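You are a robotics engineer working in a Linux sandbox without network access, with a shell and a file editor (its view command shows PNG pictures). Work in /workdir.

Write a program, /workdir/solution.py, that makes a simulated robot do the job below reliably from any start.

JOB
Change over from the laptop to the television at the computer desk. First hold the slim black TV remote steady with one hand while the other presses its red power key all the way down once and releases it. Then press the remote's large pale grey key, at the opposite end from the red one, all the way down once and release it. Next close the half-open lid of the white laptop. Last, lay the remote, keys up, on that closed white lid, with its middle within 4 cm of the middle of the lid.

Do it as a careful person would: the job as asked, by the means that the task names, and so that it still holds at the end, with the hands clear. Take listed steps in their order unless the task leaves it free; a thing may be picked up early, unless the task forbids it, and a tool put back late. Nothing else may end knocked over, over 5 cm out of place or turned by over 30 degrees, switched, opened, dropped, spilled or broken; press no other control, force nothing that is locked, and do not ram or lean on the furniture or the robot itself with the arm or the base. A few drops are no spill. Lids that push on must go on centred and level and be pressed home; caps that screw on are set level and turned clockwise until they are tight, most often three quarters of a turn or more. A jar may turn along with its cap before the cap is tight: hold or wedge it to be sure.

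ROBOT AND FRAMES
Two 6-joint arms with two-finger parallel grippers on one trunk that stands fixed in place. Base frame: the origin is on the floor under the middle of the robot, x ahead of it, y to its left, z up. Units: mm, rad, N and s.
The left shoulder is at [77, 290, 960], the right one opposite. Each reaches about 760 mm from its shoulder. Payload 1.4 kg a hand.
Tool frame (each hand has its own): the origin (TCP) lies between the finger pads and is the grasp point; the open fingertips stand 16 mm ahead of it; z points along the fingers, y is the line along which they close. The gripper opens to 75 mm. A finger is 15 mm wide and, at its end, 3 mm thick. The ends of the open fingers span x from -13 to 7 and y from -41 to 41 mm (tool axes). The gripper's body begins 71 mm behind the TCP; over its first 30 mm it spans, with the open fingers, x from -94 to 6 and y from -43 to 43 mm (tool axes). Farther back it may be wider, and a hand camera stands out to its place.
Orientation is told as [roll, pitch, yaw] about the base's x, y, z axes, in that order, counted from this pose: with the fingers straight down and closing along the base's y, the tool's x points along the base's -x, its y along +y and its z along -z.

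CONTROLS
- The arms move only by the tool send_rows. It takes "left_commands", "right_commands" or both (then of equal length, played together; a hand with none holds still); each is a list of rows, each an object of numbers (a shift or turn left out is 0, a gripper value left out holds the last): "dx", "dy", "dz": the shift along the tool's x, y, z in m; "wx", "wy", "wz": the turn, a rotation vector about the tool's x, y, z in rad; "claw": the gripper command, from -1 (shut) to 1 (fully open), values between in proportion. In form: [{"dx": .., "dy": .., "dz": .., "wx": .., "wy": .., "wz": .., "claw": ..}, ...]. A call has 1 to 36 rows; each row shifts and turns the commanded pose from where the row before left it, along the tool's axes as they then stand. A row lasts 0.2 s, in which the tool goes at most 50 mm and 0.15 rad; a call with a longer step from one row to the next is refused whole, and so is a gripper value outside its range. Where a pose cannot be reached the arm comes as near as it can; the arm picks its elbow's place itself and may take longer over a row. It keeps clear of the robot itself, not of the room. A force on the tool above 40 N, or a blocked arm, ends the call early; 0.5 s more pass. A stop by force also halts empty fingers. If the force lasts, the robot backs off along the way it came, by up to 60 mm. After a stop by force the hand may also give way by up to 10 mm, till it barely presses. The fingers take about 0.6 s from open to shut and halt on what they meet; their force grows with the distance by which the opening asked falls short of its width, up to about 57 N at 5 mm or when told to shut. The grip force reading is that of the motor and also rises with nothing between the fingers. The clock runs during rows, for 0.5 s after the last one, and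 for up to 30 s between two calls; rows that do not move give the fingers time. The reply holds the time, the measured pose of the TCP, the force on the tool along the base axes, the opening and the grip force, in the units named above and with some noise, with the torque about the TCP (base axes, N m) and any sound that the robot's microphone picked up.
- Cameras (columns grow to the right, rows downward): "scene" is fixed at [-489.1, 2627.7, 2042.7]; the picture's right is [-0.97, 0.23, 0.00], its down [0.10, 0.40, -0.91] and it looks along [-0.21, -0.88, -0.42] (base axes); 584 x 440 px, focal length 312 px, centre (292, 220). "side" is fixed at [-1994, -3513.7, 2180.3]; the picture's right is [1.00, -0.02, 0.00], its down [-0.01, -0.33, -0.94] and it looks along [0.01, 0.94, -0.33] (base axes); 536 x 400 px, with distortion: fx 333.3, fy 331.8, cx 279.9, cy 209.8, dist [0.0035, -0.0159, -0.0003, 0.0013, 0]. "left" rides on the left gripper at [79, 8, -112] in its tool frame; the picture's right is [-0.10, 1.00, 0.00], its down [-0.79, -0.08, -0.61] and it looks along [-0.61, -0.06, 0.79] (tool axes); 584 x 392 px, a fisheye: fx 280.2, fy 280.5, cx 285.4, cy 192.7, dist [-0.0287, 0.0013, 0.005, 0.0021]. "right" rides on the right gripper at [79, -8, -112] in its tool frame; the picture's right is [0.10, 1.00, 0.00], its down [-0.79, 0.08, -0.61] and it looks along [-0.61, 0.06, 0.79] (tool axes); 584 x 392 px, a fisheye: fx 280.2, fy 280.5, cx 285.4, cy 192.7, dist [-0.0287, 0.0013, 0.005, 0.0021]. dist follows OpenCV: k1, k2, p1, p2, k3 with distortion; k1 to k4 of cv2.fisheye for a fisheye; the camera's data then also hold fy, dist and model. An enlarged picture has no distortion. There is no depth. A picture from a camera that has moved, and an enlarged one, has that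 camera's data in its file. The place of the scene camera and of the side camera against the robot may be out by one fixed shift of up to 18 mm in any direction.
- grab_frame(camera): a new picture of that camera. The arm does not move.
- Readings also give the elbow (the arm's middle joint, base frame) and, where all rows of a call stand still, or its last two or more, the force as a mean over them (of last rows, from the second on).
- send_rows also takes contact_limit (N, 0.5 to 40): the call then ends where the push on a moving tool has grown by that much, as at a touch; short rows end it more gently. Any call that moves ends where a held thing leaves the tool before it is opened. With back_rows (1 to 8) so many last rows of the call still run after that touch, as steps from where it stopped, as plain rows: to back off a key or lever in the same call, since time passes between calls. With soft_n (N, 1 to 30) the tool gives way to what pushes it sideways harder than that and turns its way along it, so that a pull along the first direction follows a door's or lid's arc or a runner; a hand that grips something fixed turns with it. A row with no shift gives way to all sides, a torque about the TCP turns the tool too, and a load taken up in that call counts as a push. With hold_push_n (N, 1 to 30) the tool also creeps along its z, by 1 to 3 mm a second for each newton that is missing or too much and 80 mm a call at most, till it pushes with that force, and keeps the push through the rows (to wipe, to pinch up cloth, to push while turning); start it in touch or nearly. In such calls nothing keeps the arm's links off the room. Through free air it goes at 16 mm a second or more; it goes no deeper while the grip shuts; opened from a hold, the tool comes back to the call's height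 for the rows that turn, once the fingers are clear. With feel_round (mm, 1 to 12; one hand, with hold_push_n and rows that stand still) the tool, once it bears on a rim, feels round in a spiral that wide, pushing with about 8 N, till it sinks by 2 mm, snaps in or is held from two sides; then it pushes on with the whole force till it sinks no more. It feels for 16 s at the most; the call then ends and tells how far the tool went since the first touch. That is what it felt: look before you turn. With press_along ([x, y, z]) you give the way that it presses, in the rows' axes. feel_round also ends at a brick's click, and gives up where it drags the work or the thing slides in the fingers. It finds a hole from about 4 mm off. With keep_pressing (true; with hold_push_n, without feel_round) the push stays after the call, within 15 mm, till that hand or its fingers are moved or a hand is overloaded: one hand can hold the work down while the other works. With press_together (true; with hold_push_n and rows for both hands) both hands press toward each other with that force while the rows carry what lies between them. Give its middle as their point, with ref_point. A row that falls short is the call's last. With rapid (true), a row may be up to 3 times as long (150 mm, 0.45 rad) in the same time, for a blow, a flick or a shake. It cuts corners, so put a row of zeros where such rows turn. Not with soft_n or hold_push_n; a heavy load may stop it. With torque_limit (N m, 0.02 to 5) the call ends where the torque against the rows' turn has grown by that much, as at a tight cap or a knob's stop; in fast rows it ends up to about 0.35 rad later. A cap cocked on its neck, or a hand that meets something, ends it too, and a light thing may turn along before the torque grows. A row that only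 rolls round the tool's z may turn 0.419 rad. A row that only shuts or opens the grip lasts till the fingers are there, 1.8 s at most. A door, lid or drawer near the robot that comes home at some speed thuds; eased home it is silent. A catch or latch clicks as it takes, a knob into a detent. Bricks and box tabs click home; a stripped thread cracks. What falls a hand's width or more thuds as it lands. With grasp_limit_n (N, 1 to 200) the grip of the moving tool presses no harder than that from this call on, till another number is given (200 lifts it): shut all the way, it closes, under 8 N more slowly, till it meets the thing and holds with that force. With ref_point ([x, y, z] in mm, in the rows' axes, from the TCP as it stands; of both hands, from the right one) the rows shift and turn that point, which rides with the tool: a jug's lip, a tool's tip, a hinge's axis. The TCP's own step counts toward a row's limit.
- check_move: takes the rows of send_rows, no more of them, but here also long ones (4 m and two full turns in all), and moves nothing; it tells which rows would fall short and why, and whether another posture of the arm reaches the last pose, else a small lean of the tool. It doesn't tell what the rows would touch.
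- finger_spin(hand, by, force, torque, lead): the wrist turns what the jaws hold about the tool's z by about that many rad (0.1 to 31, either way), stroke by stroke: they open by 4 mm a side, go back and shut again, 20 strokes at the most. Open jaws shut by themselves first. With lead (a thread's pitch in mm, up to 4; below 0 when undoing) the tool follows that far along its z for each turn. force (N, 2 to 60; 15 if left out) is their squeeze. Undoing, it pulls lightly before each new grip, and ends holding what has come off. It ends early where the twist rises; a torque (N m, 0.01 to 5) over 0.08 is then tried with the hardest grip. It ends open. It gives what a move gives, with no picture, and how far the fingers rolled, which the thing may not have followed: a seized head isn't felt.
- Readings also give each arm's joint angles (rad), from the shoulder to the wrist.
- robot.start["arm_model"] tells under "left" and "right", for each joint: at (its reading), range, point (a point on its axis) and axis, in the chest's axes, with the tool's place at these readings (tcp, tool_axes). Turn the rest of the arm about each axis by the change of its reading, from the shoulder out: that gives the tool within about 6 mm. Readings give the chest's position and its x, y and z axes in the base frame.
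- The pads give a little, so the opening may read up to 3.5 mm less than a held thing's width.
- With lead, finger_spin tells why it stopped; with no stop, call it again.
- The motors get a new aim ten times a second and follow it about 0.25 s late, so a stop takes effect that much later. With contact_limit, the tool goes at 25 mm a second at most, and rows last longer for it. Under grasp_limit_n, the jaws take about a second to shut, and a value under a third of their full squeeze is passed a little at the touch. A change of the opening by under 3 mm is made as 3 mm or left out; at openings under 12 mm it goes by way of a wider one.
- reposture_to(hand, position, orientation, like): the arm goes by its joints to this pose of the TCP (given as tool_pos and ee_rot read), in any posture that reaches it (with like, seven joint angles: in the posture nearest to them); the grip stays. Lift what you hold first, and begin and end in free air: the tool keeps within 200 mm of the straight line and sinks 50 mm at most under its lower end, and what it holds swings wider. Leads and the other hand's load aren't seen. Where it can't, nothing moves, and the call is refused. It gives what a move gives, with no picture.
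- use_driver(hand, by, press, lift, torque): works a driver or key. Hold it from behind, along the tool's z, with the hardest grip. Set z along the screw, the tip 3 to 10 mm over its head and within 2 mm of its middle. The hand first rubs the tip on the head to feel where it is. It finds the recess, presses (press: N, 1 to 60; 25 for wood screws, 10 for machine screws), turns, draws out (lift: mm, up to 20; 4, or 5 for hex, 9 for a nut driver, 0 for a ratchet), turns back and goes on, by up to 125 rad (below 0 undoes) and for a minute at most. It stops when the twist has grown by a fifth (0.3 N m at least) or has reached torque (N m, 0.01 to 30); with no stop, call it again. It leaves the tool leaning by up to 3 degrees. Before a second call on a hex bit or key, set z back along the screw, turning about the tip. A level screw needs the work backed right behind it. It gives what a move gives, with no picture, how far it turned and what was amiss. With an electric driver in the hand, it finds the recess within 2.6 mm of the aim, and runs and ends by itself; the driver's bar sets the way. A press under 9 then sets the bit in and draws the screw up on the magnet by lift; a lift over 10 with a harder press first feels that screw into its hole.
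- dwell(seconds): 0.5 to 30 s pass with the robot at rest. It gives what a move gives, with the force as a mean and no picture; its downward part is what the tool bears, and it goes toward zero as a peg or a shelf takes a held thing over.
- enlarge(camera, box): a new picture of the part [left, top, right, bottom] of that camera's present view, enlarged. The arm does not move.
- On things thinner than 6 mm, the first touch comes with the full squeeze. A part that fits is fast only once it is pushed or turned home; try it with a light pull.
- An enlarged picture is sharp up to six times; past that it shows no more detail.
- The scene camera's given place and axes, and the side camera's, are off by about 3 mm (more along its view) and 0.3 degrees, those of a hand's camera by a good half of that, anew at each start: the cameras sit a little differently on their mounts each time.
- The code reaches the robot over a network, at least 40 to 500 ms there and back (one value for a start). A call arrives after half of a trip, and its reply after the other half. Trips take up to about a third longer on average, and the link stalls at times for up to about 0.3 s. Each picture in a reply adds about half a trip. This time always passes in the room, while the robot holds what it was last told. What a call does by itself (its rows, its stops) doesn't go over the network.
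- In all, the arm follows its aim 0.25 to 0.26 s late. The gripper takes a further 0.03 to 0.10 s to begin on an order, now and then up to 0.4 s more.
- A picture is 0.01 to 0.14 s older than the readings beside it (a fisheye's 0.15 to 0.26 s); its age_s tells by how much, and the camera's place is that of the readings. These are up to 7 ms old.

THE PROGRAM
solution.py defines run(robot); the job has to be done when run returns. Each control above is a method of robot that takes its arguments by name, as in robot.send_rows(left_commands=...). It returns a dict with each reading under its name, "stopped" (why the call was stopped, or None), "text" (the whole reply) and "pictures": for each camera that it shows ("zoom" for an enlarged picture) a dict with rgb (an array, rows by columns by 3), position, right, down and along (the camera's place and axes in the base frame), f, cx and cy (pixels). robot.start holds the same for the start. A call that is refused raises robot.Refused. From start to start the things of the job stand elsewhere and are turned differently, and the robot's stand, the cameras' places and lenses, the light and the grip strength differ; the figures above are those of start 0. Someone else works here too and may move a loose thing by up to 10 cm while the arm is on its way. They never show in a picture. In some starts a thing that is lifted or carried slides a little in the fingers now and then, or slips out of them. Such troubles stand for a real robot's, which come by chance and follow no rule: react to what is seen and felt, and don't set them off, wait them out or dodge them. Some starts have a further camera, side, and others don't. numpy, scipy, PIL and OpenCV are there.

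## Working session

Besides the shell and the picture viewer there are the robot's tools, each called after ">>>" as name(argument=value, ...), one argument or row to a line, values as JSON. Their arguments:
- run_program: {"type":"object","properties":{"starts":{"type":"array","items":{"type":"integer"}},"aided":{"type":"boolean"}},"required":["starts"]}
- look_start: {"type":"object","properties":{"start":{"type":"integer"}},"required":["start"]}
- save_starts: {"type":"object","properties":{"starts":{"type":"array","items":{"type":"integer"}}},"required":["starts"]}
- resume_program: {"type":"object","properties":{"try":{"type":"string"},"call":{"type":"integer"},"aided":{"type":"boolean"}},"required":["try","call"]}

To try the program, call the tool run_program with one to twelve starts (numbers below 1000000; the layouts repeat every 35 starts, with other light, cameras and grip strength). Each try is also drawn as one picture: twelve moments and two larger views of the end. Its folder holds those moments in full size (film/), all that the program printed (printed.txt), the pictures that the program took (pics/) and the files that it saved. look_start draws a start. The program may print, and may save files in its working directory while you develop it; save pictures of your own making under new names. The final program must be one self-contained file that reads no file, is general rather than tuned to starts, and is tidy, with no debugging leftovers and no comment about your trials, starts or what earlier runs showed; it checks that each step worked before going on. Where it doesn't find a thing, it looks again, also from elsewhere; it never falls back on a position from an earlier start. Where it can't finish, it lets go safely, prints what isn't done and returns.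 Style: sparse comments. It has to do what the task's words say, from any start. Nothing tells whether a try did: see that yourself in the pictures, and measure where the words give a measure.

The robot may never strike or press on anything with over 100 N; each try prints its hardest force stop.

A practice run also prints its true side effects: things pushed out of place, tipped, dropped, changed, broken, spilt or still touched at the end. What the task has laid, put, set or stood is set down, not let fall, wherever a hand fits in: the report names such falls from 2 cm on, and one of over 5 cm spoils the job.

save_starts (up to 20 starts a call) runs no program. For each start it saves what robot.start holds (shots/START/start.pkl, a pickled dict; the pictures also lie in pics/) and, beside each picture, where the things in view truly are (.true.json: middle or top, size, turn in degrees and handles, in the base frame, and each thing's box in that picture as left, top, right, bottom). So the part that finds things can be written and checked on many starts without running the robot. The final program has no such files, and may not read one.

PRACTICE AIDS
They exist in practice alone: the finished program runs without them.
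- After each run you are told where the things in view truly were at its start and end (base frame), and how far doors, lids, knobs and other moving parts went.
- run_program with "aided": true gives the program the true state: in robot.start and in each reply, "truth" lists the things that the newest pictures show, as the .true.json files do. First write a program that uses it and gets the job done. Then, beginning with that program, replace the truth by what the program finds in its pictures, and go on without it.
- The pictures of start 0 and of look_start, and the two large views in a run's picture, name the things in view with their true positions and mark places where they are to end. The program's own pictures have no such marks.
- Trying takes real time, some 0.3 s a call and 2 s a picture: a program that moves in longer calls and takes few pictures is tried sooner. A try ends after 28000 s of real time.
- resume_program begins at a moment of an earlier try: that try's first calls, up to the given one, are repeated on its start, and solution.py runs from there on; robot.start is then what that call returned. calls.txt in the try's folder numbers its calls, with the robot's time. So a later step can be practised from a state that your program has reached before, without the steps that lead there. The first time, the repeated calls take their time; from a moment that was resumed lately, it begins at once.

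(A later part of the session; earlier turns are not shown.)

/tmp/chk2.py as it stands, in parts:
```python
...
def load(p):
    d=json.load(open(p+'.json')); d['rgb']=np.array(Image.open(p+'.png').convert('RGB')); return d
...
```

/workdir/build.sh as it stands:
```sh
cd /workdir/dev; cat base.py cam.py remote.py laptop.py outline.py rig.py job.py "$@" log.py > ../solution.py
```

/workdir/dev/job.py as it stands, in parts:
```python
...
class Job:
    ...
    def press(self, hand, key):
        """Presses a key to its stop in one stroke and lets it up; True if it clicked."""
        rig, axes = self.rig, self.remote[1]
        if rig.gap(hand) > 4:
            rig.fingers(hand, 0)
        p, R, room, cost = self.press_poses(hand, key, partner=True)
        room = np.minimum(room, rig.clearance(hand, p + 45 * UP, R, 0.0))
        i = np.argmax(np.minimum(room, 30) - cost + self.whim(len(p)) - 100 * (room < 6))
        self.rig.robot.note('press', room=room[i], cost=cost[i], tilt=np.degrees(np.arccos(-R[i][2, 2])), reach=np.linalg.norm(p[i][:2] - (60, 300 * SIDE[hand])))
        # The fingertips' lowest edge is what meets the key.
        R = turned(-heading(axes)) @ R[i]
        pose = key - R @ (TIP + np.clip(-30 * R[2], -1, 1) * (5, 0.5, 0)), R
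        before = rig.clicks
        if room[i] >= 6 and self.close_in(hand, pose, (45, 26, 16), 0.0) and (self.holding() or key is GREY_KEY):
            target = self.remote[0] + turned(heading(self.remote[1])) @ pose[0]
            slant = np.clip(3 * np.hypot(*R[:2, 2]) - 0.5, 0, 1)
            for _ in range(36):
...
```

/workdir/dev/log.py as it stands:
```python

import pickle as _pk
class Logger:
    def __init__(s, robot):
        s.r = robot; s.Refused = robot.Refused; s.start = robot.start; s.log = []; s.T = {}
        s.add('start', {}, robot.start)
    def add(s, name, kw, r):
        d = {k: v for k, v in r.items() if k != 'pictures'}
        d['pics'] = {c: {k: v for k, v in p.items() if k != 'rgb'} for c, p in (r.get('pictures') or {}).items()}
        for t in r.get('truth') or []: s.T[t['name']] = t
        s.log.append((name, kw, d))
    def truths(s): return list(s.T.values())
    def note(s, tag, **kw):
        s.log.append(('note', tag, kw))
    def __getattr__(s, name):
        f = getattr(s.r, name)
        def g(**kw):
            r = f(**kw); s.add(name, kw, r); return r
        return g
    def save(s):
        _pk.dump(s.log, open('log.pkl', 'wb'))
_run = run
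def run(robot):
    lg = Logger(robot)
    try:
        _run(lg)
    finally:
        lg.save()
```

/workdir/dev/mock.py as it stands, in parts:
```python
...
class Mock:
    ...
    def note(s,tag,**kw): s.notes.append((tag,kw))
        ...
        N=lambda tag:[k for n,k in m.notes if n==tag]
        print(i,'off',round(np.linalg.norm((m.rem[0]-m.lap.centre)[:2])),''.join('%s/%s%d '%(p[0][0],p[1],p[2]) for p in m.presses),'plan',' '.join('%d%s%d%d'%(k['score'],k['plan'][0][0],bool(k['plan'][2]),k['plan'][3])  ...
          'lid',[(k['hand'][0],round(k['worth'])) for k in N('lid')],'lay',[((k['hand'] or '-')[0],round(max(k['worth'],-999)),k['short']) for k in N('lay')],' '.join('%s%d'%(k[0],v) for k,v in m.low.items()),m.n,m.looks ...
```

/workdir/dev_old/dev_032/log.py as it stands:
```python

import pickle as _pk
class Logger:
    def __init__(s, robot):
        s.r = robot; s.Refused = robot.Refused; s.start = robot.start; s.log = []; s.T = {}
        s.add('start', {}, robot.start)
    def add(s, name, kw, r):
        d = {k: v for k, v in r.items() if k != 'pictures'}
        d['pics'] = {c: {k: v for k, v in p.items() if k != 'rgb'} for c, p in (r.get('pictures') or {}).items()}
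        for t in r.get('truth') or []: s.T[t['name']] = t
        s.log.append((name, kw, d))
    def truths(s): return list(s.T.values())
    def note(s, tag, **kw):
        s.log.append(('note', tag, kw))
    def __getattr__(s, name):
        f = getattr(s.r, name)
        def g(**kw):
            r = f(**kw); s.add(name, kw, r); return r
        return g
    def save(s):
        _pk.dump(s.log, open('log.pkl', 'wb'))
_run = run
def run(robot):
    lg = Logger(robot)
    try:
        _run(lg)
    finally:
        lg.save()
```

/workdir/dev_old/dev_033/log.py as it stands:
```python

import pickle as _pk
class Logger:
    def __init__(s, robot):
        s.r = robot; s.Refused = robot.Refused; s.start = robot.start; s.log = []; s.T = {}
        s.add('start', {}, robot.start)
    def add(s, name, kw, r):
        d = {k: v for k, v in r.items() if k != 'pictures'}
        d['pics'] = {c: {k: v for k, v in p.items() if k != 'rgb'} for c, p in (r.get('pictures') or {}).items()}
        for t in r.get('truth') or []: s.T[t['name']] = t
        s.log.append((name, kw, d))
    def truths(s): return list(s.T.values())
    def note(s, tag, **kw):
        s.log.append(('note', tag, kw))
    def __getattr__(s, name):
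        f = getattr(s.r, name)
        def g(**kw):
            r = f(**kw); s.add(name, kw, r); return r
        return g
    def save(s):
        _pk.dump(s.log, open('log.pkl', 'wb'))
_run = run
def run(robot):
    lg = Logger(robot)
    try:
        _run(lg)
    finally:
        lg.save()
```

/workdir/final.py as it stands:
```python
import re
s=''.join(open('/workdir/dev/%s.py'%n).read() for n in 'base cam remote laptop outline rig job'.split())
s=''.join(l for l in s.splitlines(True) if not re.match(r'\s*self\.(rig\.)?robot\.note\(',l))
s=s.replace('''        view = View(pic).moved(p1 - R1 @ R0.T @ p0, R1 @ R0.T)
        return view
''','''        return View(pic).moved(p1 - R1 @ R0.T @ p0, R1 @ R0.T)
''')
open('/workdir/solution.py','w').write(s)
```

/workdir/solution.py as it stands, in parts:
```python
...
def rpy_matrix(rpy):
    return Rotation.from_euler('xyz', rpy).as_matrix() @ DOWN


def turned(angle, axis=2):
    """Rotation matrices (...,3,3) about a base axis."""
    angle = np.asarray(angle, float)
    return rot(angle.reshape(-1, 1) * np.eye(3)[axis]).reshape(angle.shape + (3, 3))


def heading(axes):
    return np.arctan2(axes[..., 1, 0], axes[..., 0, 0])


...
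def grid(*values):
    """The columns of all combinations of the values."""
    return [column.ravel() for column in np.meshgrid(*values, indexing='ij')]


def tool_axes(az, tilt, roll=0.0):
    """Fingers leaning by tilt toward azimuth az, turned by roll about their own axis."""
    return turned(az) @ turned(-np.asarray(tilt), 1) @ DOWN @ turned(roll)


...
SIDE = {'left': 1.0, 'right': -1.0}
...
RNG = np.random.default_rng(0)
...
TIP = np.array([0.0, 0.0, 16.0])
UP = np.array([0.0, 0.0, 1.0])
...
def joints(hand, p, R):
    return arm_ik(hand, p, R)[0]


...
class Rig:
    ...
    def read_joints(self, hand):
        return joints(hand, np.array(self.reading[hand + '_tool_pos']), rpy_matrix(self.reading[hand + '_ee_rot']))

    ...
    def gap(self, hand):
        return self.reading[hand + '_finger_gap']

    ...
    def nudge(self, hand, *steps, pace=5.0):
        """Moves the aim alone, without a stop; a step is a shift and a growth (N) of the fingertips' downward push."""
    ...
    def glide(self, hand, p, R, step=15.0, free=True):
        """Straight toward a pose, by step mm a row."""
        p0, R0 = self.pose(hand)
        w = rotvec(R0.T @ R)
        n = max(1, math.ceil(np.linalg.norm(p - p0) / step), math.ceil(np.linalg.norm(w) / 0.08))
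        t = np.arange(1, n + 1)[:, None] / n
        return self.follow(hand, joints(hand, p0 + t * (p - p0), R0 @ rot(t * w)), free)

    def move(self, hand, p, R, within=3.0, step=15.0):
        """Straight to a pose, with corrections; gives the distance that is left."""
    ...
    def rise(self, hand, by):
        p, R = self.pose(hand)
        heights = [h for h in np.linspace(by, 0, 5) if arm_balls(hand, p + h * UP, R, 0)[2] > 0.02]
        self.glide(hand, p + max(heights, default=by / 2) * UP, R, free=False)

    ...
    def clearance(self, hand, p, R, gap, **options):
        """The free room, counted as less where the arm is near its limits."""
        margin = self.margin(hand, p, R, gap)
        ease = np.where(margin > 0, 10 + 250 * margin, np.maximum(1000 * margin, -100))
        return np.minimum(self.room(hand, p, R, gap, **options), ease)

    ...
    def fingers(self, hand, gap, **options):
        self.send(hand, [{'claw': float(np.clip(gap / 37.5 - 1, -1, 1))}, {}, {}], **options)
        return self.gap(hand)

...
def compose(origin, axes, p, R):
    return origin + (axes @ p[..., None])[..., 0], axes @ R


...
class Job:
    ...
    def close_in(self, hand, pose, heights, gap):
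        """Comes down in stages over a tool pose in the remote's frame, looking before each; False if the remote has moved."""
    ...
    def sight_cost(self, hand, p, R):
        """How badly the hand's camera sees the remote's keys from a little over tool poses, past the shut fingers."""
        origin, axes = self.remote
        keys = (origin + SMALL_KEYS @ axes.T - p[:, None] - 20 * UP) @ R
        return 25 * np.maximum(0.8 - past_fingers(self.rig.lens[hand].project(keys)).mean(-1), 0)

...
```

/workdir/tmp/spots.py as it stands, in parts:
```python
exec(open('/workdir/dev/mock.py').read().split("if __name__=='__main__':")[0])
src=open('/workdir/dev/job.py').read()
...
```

```bash
cd /workdir; cat > dev/e18.py <<'E'


def _poses(self, hand, key):
    origin, axes = self.remote
    az, tilt, roll = np.radians(grid(np.arange(-70, 71, 20), (8, 13, 18), np.arange(-120, 121, 30)))
    target = origin + axes @ key
    out = target[:2] - (60, 300 * SIDE[hand])
    R = tool_axes(az + math.atan2(out[1], out[0]), tilt, roll)
    p = target + 2 * UP - R @ TIP
    room = np.minimum(self.rig.clearance(hand, p, R, 0.0, touch=('desk', 'remote')), self.rig.clearance(hand, p + 45 * UP, R, 0.0))
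    return p, R, room, self.sight_cost(hand, p, R), np.round(np.degrees(tilt)), np.abs(np.degrees(joints(hand, p, R)[:, 4]))


def _press(self, hand, key):
    rig = self.rig
    if rig.gap(hand) > 4: rig.fingers(hand, 0)
    p, RR, room, cost, tilt, swing = _poses(self, hand, key)
    poses = {}
    for name, m in dict(A=(tilt == 18) & (swing > 12), B=tilt == 8, C=(tilt == 18) & (swing < 7), D=(tilt == 13) & (swing < 8)).items():
        m = m & (room > 8)
        if not m.any(): print(name, 'none'); continue
        i = np.flatnonzero(m)[np.argmax((np.minimum(room, 30) - cost)[m])]
        R = turned(-heading(self.remote[1])) @ RR[i]
        poses[name] = key - R @ (TIP + np.clip(-30 * R[2], -1, 1) * (5, 0.5, 0)), R
        print(name, hand, 'room %.0f' % room[i], np.degrees(joints(hand, p[i], RR[i])).round().tolist(), 'reach %.0f' % np.linalg.norm(p[i][:2] - (60, 300 * SIDE[hand])))
    depth = lambda: rig.robot.T.get('tv remote power key', {}).get('now')
    out = {}
    for block in range(3):
        for name, pose in poses.items():
            if not self.close_in(hand, pose, (45, 26, 16), 0.0):
                print(name, 'no close_in'); rig.rise(hand, 30); continue
            for rep in range(5):
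                target, R = compose(self.remote[0], turned(heading(self.remote[1])), *pose)
                if rep:
                    rig.glide(hand, target + 45 * UP, R, step=15.0)
                    rig.glide(hand, target + 26 * UP, R, step=9.0)
                    rig.move(hand, target + (15 + RNG.uniform(0, 2)) * UP, R, step=9.0)
                before = rig.clicks
                slant = np.clip(3 * np.hypot(*R[:2, 2]) - 0.5, 0, 1)
                for k in range(36):
                    off = rig.pose(hand)[0] - target
                    if rig.clicks > before or off[2] < -13: break
                    if off[2] > 5: rig.nudge(hand, (np.r_[-0.5 * off[:2], -2.0], 0))
                    else: rig.nudge(hand, (np.r_[-0.3 * slant * off[:2], 0.7 * slant - 2], 0.11 * slant))
                    rig.robot.note('x', name=name, stage='creep', at=rig.pose(hand)[0] - target, d=depth(), clicks=rig.clicks - before, q=rig.read_joints(hand), slack=rig.slack[hand])
                c0, d0, a0 = rig.clicks, depth(), rig.pose(hand)[0] - target
                rig.nudge(hand, *[(0, 0.5)] * 8, pace=15.0)
                c1, d1, a1 = rig.clicks, depth(), rig.pose(hand)[0] - target
                rig.robot.note('x', name=name, stage='ramp', at=a1, d=d1, clicks=c1 - before, q=rig.read_joints(hand), slack=rig.slack[hand])
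                rig.nudge(hand, (4 * UP, -4), (25 * UP, 0), pace=15.0)
                out.setdefault(name, []).append('%d%d%d:%s>%s(%d)' % (c0 - before, c1 - c0, rig.clicks - c1, d0, d1, k))
            rig.rise(hand, 30)
    for name, v in out.items():
        print(name, 'extra %d/%d' % (sum(not w.startswith('100') for w in v), len(v)), *v)
    return True


Job.press = _press
Job.close_lid = Job.lay_remote = Job.press_grey = lambda self: None
E
bash build.sh e18.py; python3 -c "import ast;ast.parse(open('solution.py').read())"
```

```text
(no output)
```

>>> run_program(
  starts=[1053,1068,88],
  aided=true,
)

```text
start 1053: the program ran to its end; ended at 980 s after 765 calls; force stops 0; side effects: none; picture: runs/036_start1053/film.png
truly, at the start (base frame, mm): tv remote middle [562.0, -156.0, 751.0], turned 102.0 degrees; badge press middle [-3980.0, -210.0, 895.0], turned 90.0 degrees; white laptop lid middle [598.0, 75.0, 823.0], turned to 44.7 degrees (shut 0.0, open 110.0); white laptop middle [579.0, 99.0, 745.0], turned -131.0 degrees
truly, at the end (base frame, mm): tv remote middle [532.0, -172.0, 751.0], turned -139.0 degrees; badge press middle [-3980.0, -210.0, 895.0], turned 90.0 degrees; tv remote power key middle [569.0, -214.0, 760.0], slid to -0.0 (shut 0.0, open 2.0); tv remote source key middle [496.0, -131.0, 760.0], slid to -0.0 (shut 0.0, open 2.0); white laptop lid middle [598.0, 75.0, 823.0], turned to 44.7 degrees (shut 0.0, open 110.0); white laptop middle [579.0, 99.0, 745.0], turned -131.0 degrees; earbud case middle [560.0, 390.0, 760.0], turned -70.0 degrees
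truly, parts that move: white laptop lid turns from 0 (shut) to 110 (open) degrees: 44.7 at the start, 44.7 to 44.7 on the way, 44.7 at the end; tv remote power key slides from 0 (shut) to 2 (open) mm: -0 at the start, -0 to 2 on the way, -0 at the end; tv remote source key slides from 0 (shut) to 2 (open) mm: -0 at the start, -0 to -0 on the way, -0 at the end
A right room 33 [2.0, 65.0, 50.0, 54.0, 15.0, 6.0] reach 508
B right room 14 [6.0, 69.0, 41.0, 62.0, 2.0, 18.0] reach 509
C right room 27 [5.0, 55.0, 69.0, 38.0, 4.0, 18.0] reach 507
D right room 28 [6.0, 64.0, 51.0, 54.0, 7.0, -2.0] reach 508
B no close_in
B no close_in
B no close_in
A extra 2/15 100:2.0>2.0(6) 100:2.0>2.0(9) 100:1.6>2.0(9) 100:2.0>2.0(7) 100:2.0>2.0(7) 110:1.9>2.0(9) 110:1.5>2.0(6) 100:2.0>2.0(8) 100:1.5>2.0(7) 100:1.6>2.0(8) 100:1.3>2.0(9) 100:2.0>2.0(10) 100:2.0>2.0(14) 100:2.0>2.0(9) 100:1.4>2.0(12)
C extra 0/15 100:1.8>2.0(11) 100:1.9>2.0(11) 100:1.3>2.0(8) 100:1.5>2.0(7) 100:1.9>2.0(9) 100:2.0>2.0(8) 100:1.4>2.0(9) 100:1.7>2.0(10) 100:1.5>2.0(9) 100:1.3>2.0(8) 100:1.8>2.0(11) 100:2.0>2.0(7) 100:1.3>2.0(7) 100:1.7>2.0(8) 100:2.0>2.0(8)
D extra 3/15 110:1.2>1.8(9) 100:1.8>2.0(14) 100:1.5>2.0(10) 100:1.3>2.0(9) 110:1.5>2.0(9) 100:1.4>2.0(8) 100:2.0>2.0(11) 120:1.6>2.0(9) 100:2.0>2.0(7) 100:1.6>2.0(11) 100:1.8>2.0(8) 100:1.6>2.0(6) 100:2.0>2.0(8) 100:1.7>2.0(11) 100:2.0>2.0(9)

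start 1068: the program ran to its end; ended at 1060 s after 747 calls; force stops 0; side effects: none; picture: runs/036_start1068/film.png
truly, at the start (base frame, mm): tv remote middle [563.0, -187.0, 751.0], turned 94.0 degrees; badge press middle [-3980.0, -210.0, 895.0], turned 90.0 degrees; white laptop lid middle [504.0, 100.0, 823.0], turned to 44.6 degrees (shut 0.0, open 110.0); white laptop middle [534.0, 96.0, 745.0], turned 93.0 degrees
truly, at the end (base frame, mm): tv remote middle [540.0, -169.0, 751.0], turned -141.0 degrees; badge press middle [-3980.0, -210.0, 895.0], turned 90.0 degrees; tv remote power key middle [576.0, -212.0, 760.0], slid to -0.0 (shut 0.0, open 2.0); tv remote source key middle [505.0, -126.0, 760.0], slid to -0.0 (shut 0.0, open 2.0); white laptop lid middle [504.0, 100.0, 823.0], turned to 44.6 degrees (shut 0.0, open 110.0); white laptop middle [534.0, 96.0, 745.0], turned 93.0 degrees; earbud case middle [560.0, 390.0, 760.0], turned -70.0 degrees
truly, parts that move: white laptop lid turns from 0 (shut) to 110 (open) degrees: 44.6 at the start, 44.6 to 44.6 on the way, 44.6 at the end; tv remote power key slides from 0 (shut) to 2 (open) mm: -0 at the start, -0 to 2 on the way, -0 at the end; tv remote source key slides from 0 (shut) to 2 (open) mm: -0 at the start, -0 to -0 on the way, -0 at the end
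A right room 29 [4.0, 67.0, 48.0, 55.0, 15.0, 6.0] reach 511
B none
C right room 18 [7.0, 56.0, 67.0, 39.0, 4.0, 18.0] reach 510
D right room 17 [7.0, 62.0, 55.0, 50.0, 3.0, 18.0] reach 511
A extra 13/15 110:1.7>2.0(7) 110:1.7>1.5(9) 100:2.0>2.0(9) 100:2.0>2.0(11) 121:1.1>1.6(7) 120:1.3>0.6(8) 110:1.2>2.0(8) 110:2.0>2.0(12) 111:2.0>2.0(10) 110:1.9>2.0(12) 120:1.8>2.0(8) 110:1.4>2.0(10) 110:2.0>2.0(10) 110:2.0>2.0(9) 120:1.3>2.0(9)
C extra 0/15 100:1.3>2.0(8) 100:1.5>2.0(9) 100:2.0>2.0(12) 100:2.0>2.0(8) 100:1.2>2.0(8) 100:1.8>2.0(9) 100:2.0>2.0(8) 100:1.5>2.0(7) 100:1.4>2.0(8) 100:1.3>2.0(9) 100:1.2>2.0(10) 100:2.0>2.0(9) 100:1.6>2.0(7) 100:1.5>2.0(10) 100:1.4>2.0(10)
D extra 1/15 100:2.0>2.0(13) 100:1.3>2.0(10) 100:1.8>2.0(10) 100:1.5>2.0(10) 100:1.3>2.0(9) 100:1.9>2.0(8) 100:1.5>2.0(10) 110:1.4>2.0(7) 100:1.6>2.0(11) 100:2.0>2.0(9) 100:1.4>2.0(8) 100:1.2>2.0(8) 100:2.0>2.0(9) 100:1.3>2.0(8) 100:1.4>2.0(10)

start 88: the program ran to its end; ended at 1195 s after 968 calls; force stops 0; side effects: none; picture: runs/036_start88/film.png
truly, at the start (base frame, mm): tv remote middle [563.0, -187.0, 751.0], turned 94.0 degrees; badge press middle [-3980.0, -210.0, 895.0], turned 90.0 degrees; white laptop lid middle [504.0, 100.0, 823.0], turned to 44.6 degrees (shut 0.0, open 110.0); white laptop middle [534.0, 96.0, 745.0], turned 93.0 degrees; earbud case middle [560.0, 390.0, 760.0], turned -70.0 degrees
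truly, at the end (base frame, mm): tv remote middle [533.0, -217.0, 751.0], turned -152.0 degrees; badge press middle [-3980.0, -210.0, 895.0], turned 90.0 degrees; tv remote power key middle [559.0, -266.0, 760.0], slid to -0.0 (shut 0.0, open 2.0); tv remote source key middle [507.0, -168.0, 760.0], slid to -0.0 (shut 0.0, open 2.0); white laptop lid middle [504.0, 100.0, 823.0], turned to 44.6 degrees (shut 0.0, open 110.0); white laptop middle [534.0, 96.0, 745.0], turned 93.0 degrees; earbud case middle [560.0, 390.0, 760.0], turned -70.0 degrees
truly, parts that move: white laptop lid turns from 0 (shut) to 110 (open) degrees: 44.6 at the start, 44.6 to 44.6 on the way, 44.6 at the end; tv remote power key slides from 0 (shut) to 2 (open) mm: -0 at the start, -0 to 2 on the way, -0 at the end; tv remote source key slides from 0 (shut) to 2 (open) mm: -0 at the start, -0 to -0 on the way, -0 at the end
A right room 39 [1.0, 58.0, 64.0, 47.0, 14.0, -22.0] reach 490
B right room 31 [2.0, 63.0, 55.0, 55.0, 2.0, 18.0] reach 491
C right room 39 [2.0, 51.0, 77.0, 34.0, 4.0, 18.0] reach 488
D right room 36 [2.0, 56.0, 67.0, 44.0, 3.0, 18.0] reach 489
A extra 0/15 100:2.0>2.0(10) 100:1.6>2.0(9) 100:1.8>2.0(10) 100:1.6>2.0(10) 100:1.8>2.0(7) 100:1.8>2.0(11) 100:1.9>2.0(10) 100:1.6>2.0(10) 100:1.9>2.0(9) 100:2.0>2.0(9) 100:2.0>2.0(10) 100:2.0>2.0(9) 100:1.4>2.0(10) 100:1.8>2.0(8) 100:1.6>2.0(8)
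B extra 0/15 100:1.2>2.0(8) 100:2.0>2.0(9) 100:1.7>2.0(6) 100:1.9>2.0(8) 100:1.3>2.0(10) 100:1.7>2.0(9) 100:1.3>2.0(7) 100:1.7>2.0(10) 100:1.5>2.0(8) 100:2.0>2.0(8) 100:2.0>2.0(10) 100:1.4>2.0(9) 100:2.0>2.0(9) 100:2.0>2.0(10) 100:1.2>2.0(8)
C extra 0/15 100:1.6>2.0(9) 100:1.9>2.0(10) 100:1.6>2.0(9) 100:1.6>2.0(9) 100:1.7>2.0(10) 100:1.7>2.0(14) 100:1.6>2.0(9) 100:1.8>2.0(9) 100:1.6>2.0(9) 100:1.7>2.0(9) 100:2.0>2.0(10) 100:2.0>2.0(10) 100:1.2>2.0(8) 100:1.6>2.0(9) 100:1.3>2.0(11)
D extra 0/15 100:1.5>2.0(8) 100:1.3>2.0(10) 100:1.3>2.0(9) 100:1.5>2.0(8) 100:1.5>2.0(7) 100:2.0>2.0(9) 100:1.7>2.0(8) 100:1.4>2.0(10) 100:1.5>2.0(10) 100:1.3>2.0(9) 100:2.0>2.0(11) 100:1.4>2.0(8) 100:1.3>2.0(8) 100:1.8>2.0(9) 100:2.0>2.0(8)
```

```bash
cd /workdir; cp tmp/solution_035.py solution.py; cat > /tmp/st3.py <<'E'
import sys,glob,pickle,numpy as np
sys.path.insert(0,'/workdir')
import solution as S
for d in sorted(glob.glob('/workdir/runs/02[4-7]_*')):
    try: L=pickle.load(open(d+'/log.pkl','rb'))
    except Exception: continue
    qs=[];n=0
    for name,kw,r in L:
        if name=='send_rows' and 'heard: ' in r['text'] and 'click' in r['text']:
            hand='left' if 'left_commands' in kw else 'right';R=S.rpy_matrix(r[hand+'_ee_rot'])
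            qs.append(np.r_[np.degrees(S.joints(hand,np.array(r[hand+'_tool_pos']),R)),np.degrees(np.arccos(-R[2,2]))])
    if qs: print(d[14:],hand,len(qs),np.median(qs,0).round(), '|', ' / '.join(l[:110] for l in open(d+'/printed.txt').read().strip().split('\n')[:5]))
E
timeout 100 python3 /tmp/st3.py; grep -n "def press_poses" -A14 dev/job.py
```

```text
024_start41 left 6 [-59.  67.  58.  23.   8. 103.  34.] | 1 1 0 1.7 2.0 [ 3.  -1.  -4.9  2.8 -2.1 -7.1] / 1 1 0 1.3 2.0 [ 2.3 -0.7 -4.3  2.3 -1.9 -7.2] / 1 1 0 0.5 2.0 [ 1.4 -0.8 -3.5  0.9 -1.4 -6.8]
025_start12 left 31 [-43.  70.  53.  22.  -5.  96.  35.] | Af . 200:1.8,2.0(1,-0) . . . 110:1.2,2.0(0,0) . at [ 0.9  0.2 -4.7] [0.7 0.3 0.4] ramp -1.2 -2.2 steps 13 / As . . . . . . . at [ 0.9  0.3 -4.5] [0.6 0.4 0.6] ramp -1.1 -2.2 steps 11 / Bf 200:1.6,2.0(1,0) . . . . 110:1.4,2.0(0,-0) . at [ 0.6  0.2 -4.9] [0.5 0.3 0.5] ramp -1.0 -1.8 steps 13 / Bs . . . . . 120:0.7,2.0(0,-1) . at [ 0.8  0.  -4.5] [0.6 0.6 0.4] ramp -0.8 -2.1 steps 11
025_start13 left 32 [-52.  59.  72.  22.   5. 100.  27.] | Af . . . . . 110:1.0,2.0(-0,-1) . at [-0.5 -0.2 -4.6] [0.6 0.5 1.2] ramp -0.8 -2.1 steps 10 / As . . . . . 110:0.8,2.0(0,-1) . at [-0.   0.2 -4.5] [0.9 0.5 1. ] ramp -0.8 -2.1 steps 11 / Bf . . . 110:0.8,2.0(-0,-0) 110:1.1,2.0(-2,1) . . at [-0.1  0.1 -5.2] [1.  0.3 0.7] ramp -0.8 -2.1 steps 11 / Bs . . . . . . . at [-0.3  0.1 -5.4] [0.6 0.3 1. ] ramp -0.7 -2.0 steps 11
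025_start41 left 28 [-59.  67.  55.  27.   8. 103.  31.] | Af . . . . . . . at [-0.3 -0.2 -3.9] [0.4 0.3 0.3] ramp -0.8 -2.6 steps 11 / As . . . . . . . at [-0.5 -0.2 -3.8] [0.7 0.5 0.6] ramp -0.8 -2.7 steps 11 / Bf . . . . . . . at [-0.6  0.1 -4.7] [0.4 0.3 0.3] ramp -0.9 -2.4 steps 12 / Bs . . . . . . . at [-0.4 -0.2 -4.9] [0.6 0.4 0.4] ramp -0.7 -2.5 steps 12
026_start12 left 95 [-43.  70.  54.  21.  -5.  96.  35.] | tilt37 low [-0.    0.62] ('side', [445, 169]) / A 000:-0.0,-0.0(2,2) 000:-0.0,-0.0(2,-1) 000:-0.0,-0.0(2,0) 200T:1.4,2.0(-0,-1) 110o:1.2,2.0(-0,-1) 120T:1.0,2 / B 011o:-0.0,2.0(-3,-0) 020T:-0.0,0.2(-6,-1) 000:-0.0,0.2(-3,-2) 000:-0.0,-0.0(-8,-2) 000:-0.0,-0.0(-8,-2) 020T / C 000:-0.0,0.1(-0,-3) 000:-0.0,-0.0(-7,-2) 000:-0.0,-0.0(-19,-4) 020o:-0.0,2.0(-3,-1) 020o:-0.0,2.0(-4,-1) | e / D 000:-0.0,-0.0(2,-0) 000:-0.0,-0.0(2,0) 000:-0.0,-0.0(2,0) 101T:1.7,2.0(-0,-1) 110o:1.9,2.0(-1,1) 110o:1.2,2.
026_start13 left 101 [ -49.   66.   53.   44.   -1. -102.   18.] | tilt20 low [-0.   -0.34] ('side', [473, 143]) / A 200o:1.4,2.0(-1,1) | end [-0.8  0.7 -6.4] [0.7 0.5] z0 -4.6 d0 1.6 early 24 steps 10 / B 021o:0.1,2.0(-4,2) 011T:-0.0,2.0(-1,1) 011T:-0.0,2.0(-2,1) | end [-2.2  1.3 -6.7] [0.9 0.5] z0 -2.5 d0 0.1 e / C 020T:0.2,2.0(-3,2) | end [-1.7  1.3 -6.6] [0.8 0.5] z0 -2.4 d0 0.2 early 1 steps 8 / D 110T:1.7,2.0(-0,0) 110T:0.0,2.0(-1,-0) | end [-0.7  0.6 -6.3] [0.5 0.4] z0 -4.3 d0 1.5 early 24 steps 16
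026_start50 left 115 [-42.  66.  52.  31.   5. -34.  32.] | tilt29 low [-0.43 -0.25] ('scene', [465, 174]) / A 110T:-0.0,2.0(-1,-0) 110T:2.0,1.9(-2,-1) 130T:-0.0,2.0(-2,1) 110o:-0.0,2.0(-1,-0) 110o:-0.0,2.0(-3,-0) 110o: / B 110T:2.0,2.0(-2,1) 120T:-0.0,2.0(-4,0) 110T:1.2,2.0(0,-1) 011T:0.8,2.0(-2,0) 030T:0.9,2.0(-4,0) 020o:0.1,2.0 / C 020o:0.5,2.0(-2,-0) 020o:-0.0,2.0(-1,-0) 020T:0.2,2.0(-3,1) | end [-1.5 -0.3 -5.8] [0.8 0.6] z0 -2.1 d0 0.5  / D 110o:1.4,2.0(-1,-0) 110T:1.5,2.0(-1,-1) 110o:1.4,2.0(-1,-1) 110T:1.6,2.0(-1,-0) 110o:2.0,2.0(-0,0) 110T:1.4,
027_start12 right 86 [ 26.  64.  53.  55.  -9. -62.  12.] | tilt8 low [ 0.07 -0.12] ('side', [444, 169]) / A 101T:2.0,2.0(-2,-1) | end [-0.7  1.2 -6.6] [0.8 1.3] z0 -4.7 d0 1.7 early 26 steps 11 / B 110T:-0.0,2.0(-1,2) 110T:0.0,2.0(-1,1) 120o:1.2,2.0(-2,1) 110T:-0.0,2.0(-1,1) 110T:0.5,2.0(-1,1) | end [-1.1 / C 110o:0.1,2.0(-1,1) 110o:0.0,2.0(-2,-0) | end [-1.4  0.4 -6.5] [0.6 0.9] z0 -4.6 d0 1.6 early 26 steps 8 / reach 501.0
027_start41 right 78 [15. 50. 80. 50. -8. 12.  8.] | tilt8 low [-0.07 -0.12] ('side', [470, 132]) / A | end [-0.2 -0.4 -2.7] [0.4 0.9] z0 -1.9 d0 1.6 early 26 steps 8 / B | end [-0.5 -0.9 -2.7] [0.3 0.7] z0 -1.8 d0 1.6 early 26 steps 7 / C | end [-0.5 -0.7 -2.8] [0.4 1. ] z0 -2.0 d0 1.7 early 26 steps 6 / reach 412.0
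027_start50 right 81 [22. 65. 51. 63. -7. 38.  8.] | tilt8 low [-0.12 -0.07] ('scene', [465, 174]) / A | end [-0.2 -0.4  1. ] [0.6 0.9] z0 2.2 d0 1.6 early 26 steps 6 / B 110o:2.0,2.0(-0,1) | end [-0.3 -0.4  1. ] [0.5 0.9] z0 2.0 d0 1.7 early 26 steps 6 / C 110T:1.3,2.0(0,1) 110o:1.2,2.0(-0,1) | end [-0.2 -0.   1. ] [0.5 1.1] z0 2.0 d0 1.8 early 26 steps 7 / reach 489.0
382:    def press_poses(self, hand, key, partner):
383-        """Tool poses with the shut fingertips on a key, the room round them, and their cost."""
384-        origin, axes = self.remote
385-        az, tilt, roll = np.radians(grid(np.arange(-70, 71, 20), (8, 18, 28, 38), np.arange(-120, 121, 30)))
386-        target = origin + axes @ key
387-        out = target[:2] - (60, 300 * SIDE[hand])
388-        R = tool_axes(az + math.atan2(out[1], out[0]), tilt, roll)
389-        p = target + 2 * UP - R @ TIP
390-        room = self.rig.clearance(hand, p, R, 0.0, touch=('desk', 'remote'), partner=partner)
391-        steep = (p + R @ self.rig.lens[hand].place - target)[:, 2] / 150
392-        # A slanting finger slides on the key, and a stretched arm moves in jerks that make it bounce.
393-        shaky = 60 * tilt ** 2 + 0.09 * max(np.linalg.norm(out) - 400, 0)
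394-        return p, R, room, self.sight_cost(hand, p, R) + 60 * np.maximum(0.5 - steep, 0) + shaky
395-
396-    def hold_worths(self, holder, origin, axes, least, need):
```

```bash
cd /workdir; python3 - <<'E'
p='dev/job.py'; s=open(p).read()
old='''        shaky = 60 * tilt ** 2 + 0.09 * max(np.linalg.norm(out) - 400, 0)
'''
new='''        # A lean along the arm bends the elbow; one to the side does not.
        q = joints(hand, p, R)
        shaky = 60 * tilt ** 2 + 0.09 * max(np.linalg.norm(out) - 400, 0) + 70 * np.clip(1.15 - q[:, 2], 0, np.abs(q[:, 4]))
'''
assert s.count(old)==1
s=s.replace(old,new)
old="self.rig.robot.note('press', room=room[i],"
assert s.count(old)==1
s=s.replace(old,"self.rig.robot.note('press', q=np.degrees(joints(hand, p[i], R[i])), room=room[i],")
open(p,'w').write(s)
p='dev/mock.py'; s=open(p).read()
old="'%d@%d/%d'%(k['room'],round(k['tilt']),k['reach'])"
assert old in s
open(p,'w').write(s.replace(old,"'%d@%d/%d e%d s%d'%(k['room'],round(k['tilt']),k['reach'],k['q'][2],k['q'][4])"))
E
python3 final.py; diff tmp/solution_035.py solution.py; export OMP_NUM_THREADS=1; (timeout 150 python3 dev/mock.py 0 3 12 15 5 7 > /tmp/a0.txt 2>&1 & timeout 150 python3 dev/mock.py 0 18 9 0 17 20 > /tmp/a1.txt 2>&1; wait); cat /tmp/a0.txt /tmp/a1.txt
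```

```text
1118c1118,1120
<         shaky = 60 * tilt ** 2 + 0.09 * max(np.linalg.norm(out) - 400, 0)
---
>         # A lean along the arm bends the elbow; one to the side does not.
>         q = joints(hand, p, R)
>         shaky = 60 * tilt ** 2 + 0.09 * max(np.linalg.norm(out) - 400, 0) + 70 * np.clip(1.15 - q[:, 2], 0, np.abs(q[:, 4]))
3 off 3 r/r1 g/r0  plan 72r10 82l01 pr 32@18/504 e69 s3 37@8/461 e67 s-4 lid [('l', 20)] lay [('r', 53, 0)] m59 b85 a30 j5 w93 l10 r73 102 33 22s
12 off 2 r/r1 g/r0  plan 34r10 51r10 66l01 pr 29@28/552 e66 s6 36@8/511 e72 s-2 lid [('l', 29)] lay [('l', 49, 0)] m67 b97 a30 j2 w133 l26 r49 118 42 20s
15 off 3 r/r1 g/r0  plan 73r10 82l01 pr 32@18/504 e69 s3 30@8/461 e84 s-4 lid [('l', 31)] lay [('r', 53, 0)] m59 b87 a30 j4 w122 l18 r74 101 33 22s
5 off 3 r/r1 g/r0  plan 85r10 95l01 pr 30@8/442 e79 s-5 47@8/475 e66 s-7 lid [('l', 31)] lay [('l', 49, 0)] m42 b70 a28 j4 w126 l16 r67 102 33 13s
7 off 1 r/r1 g/r0  plan 84r10 93l01 pr 31@8/440 e84 s2 47@8/477 e68 s-6 lid [('l', 28)] lay [('l', 52, 0)] m57 b113 a33 j4 w126 l16 r44 102 33 12s
18 off 3 r/r1 g/r0  plan 66r10 77l01 pr 28@18/504 e69 s3 31@8/461 e70 s-3 lid [('l', 31)] lay [('r', 55, 0)] m46 b82 a27 j3 w107 l9 r52 101 32 21s
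9 off 3 r/l1 g/r0  plan 66l10 75r01 pr 36@18/587 e50 s1 47@8/500 e73 s-5 lid [('l', 31)] lay [('l', 40, 0)] m91 b159 a37 j3 w131 l18 r33 101 31 12s
0 off 3 r/r1 g/r0  plan 84r10 96l01 pr 37@8/429 e83 s1 41@8/405 e83 s-7 lid [('l', 33)] lay [('r', 57, 0)] m53 b93 a35 j4 w87 l18 r86 103 34 15s
17 off 3 r/r1 g/r0  plan 86r10 96l01 pr 31@8/440 e84 s2 47@8/477 e67 s-6 lid [('l', 31)] lay [('l', 52, 0)] m45 b106 a33 j9 w122 l24 r41 101 32 12s
20 off 3 r/r1 g/r0  plan 90r10 99l01 pr 36@8/262 e144 s0 47@8/365 e101 s-7 lid [('l', 29)] lay [('r', 56, 0)] m40 b57 a35 j7 w71 l19 r71 101 32 14s
```

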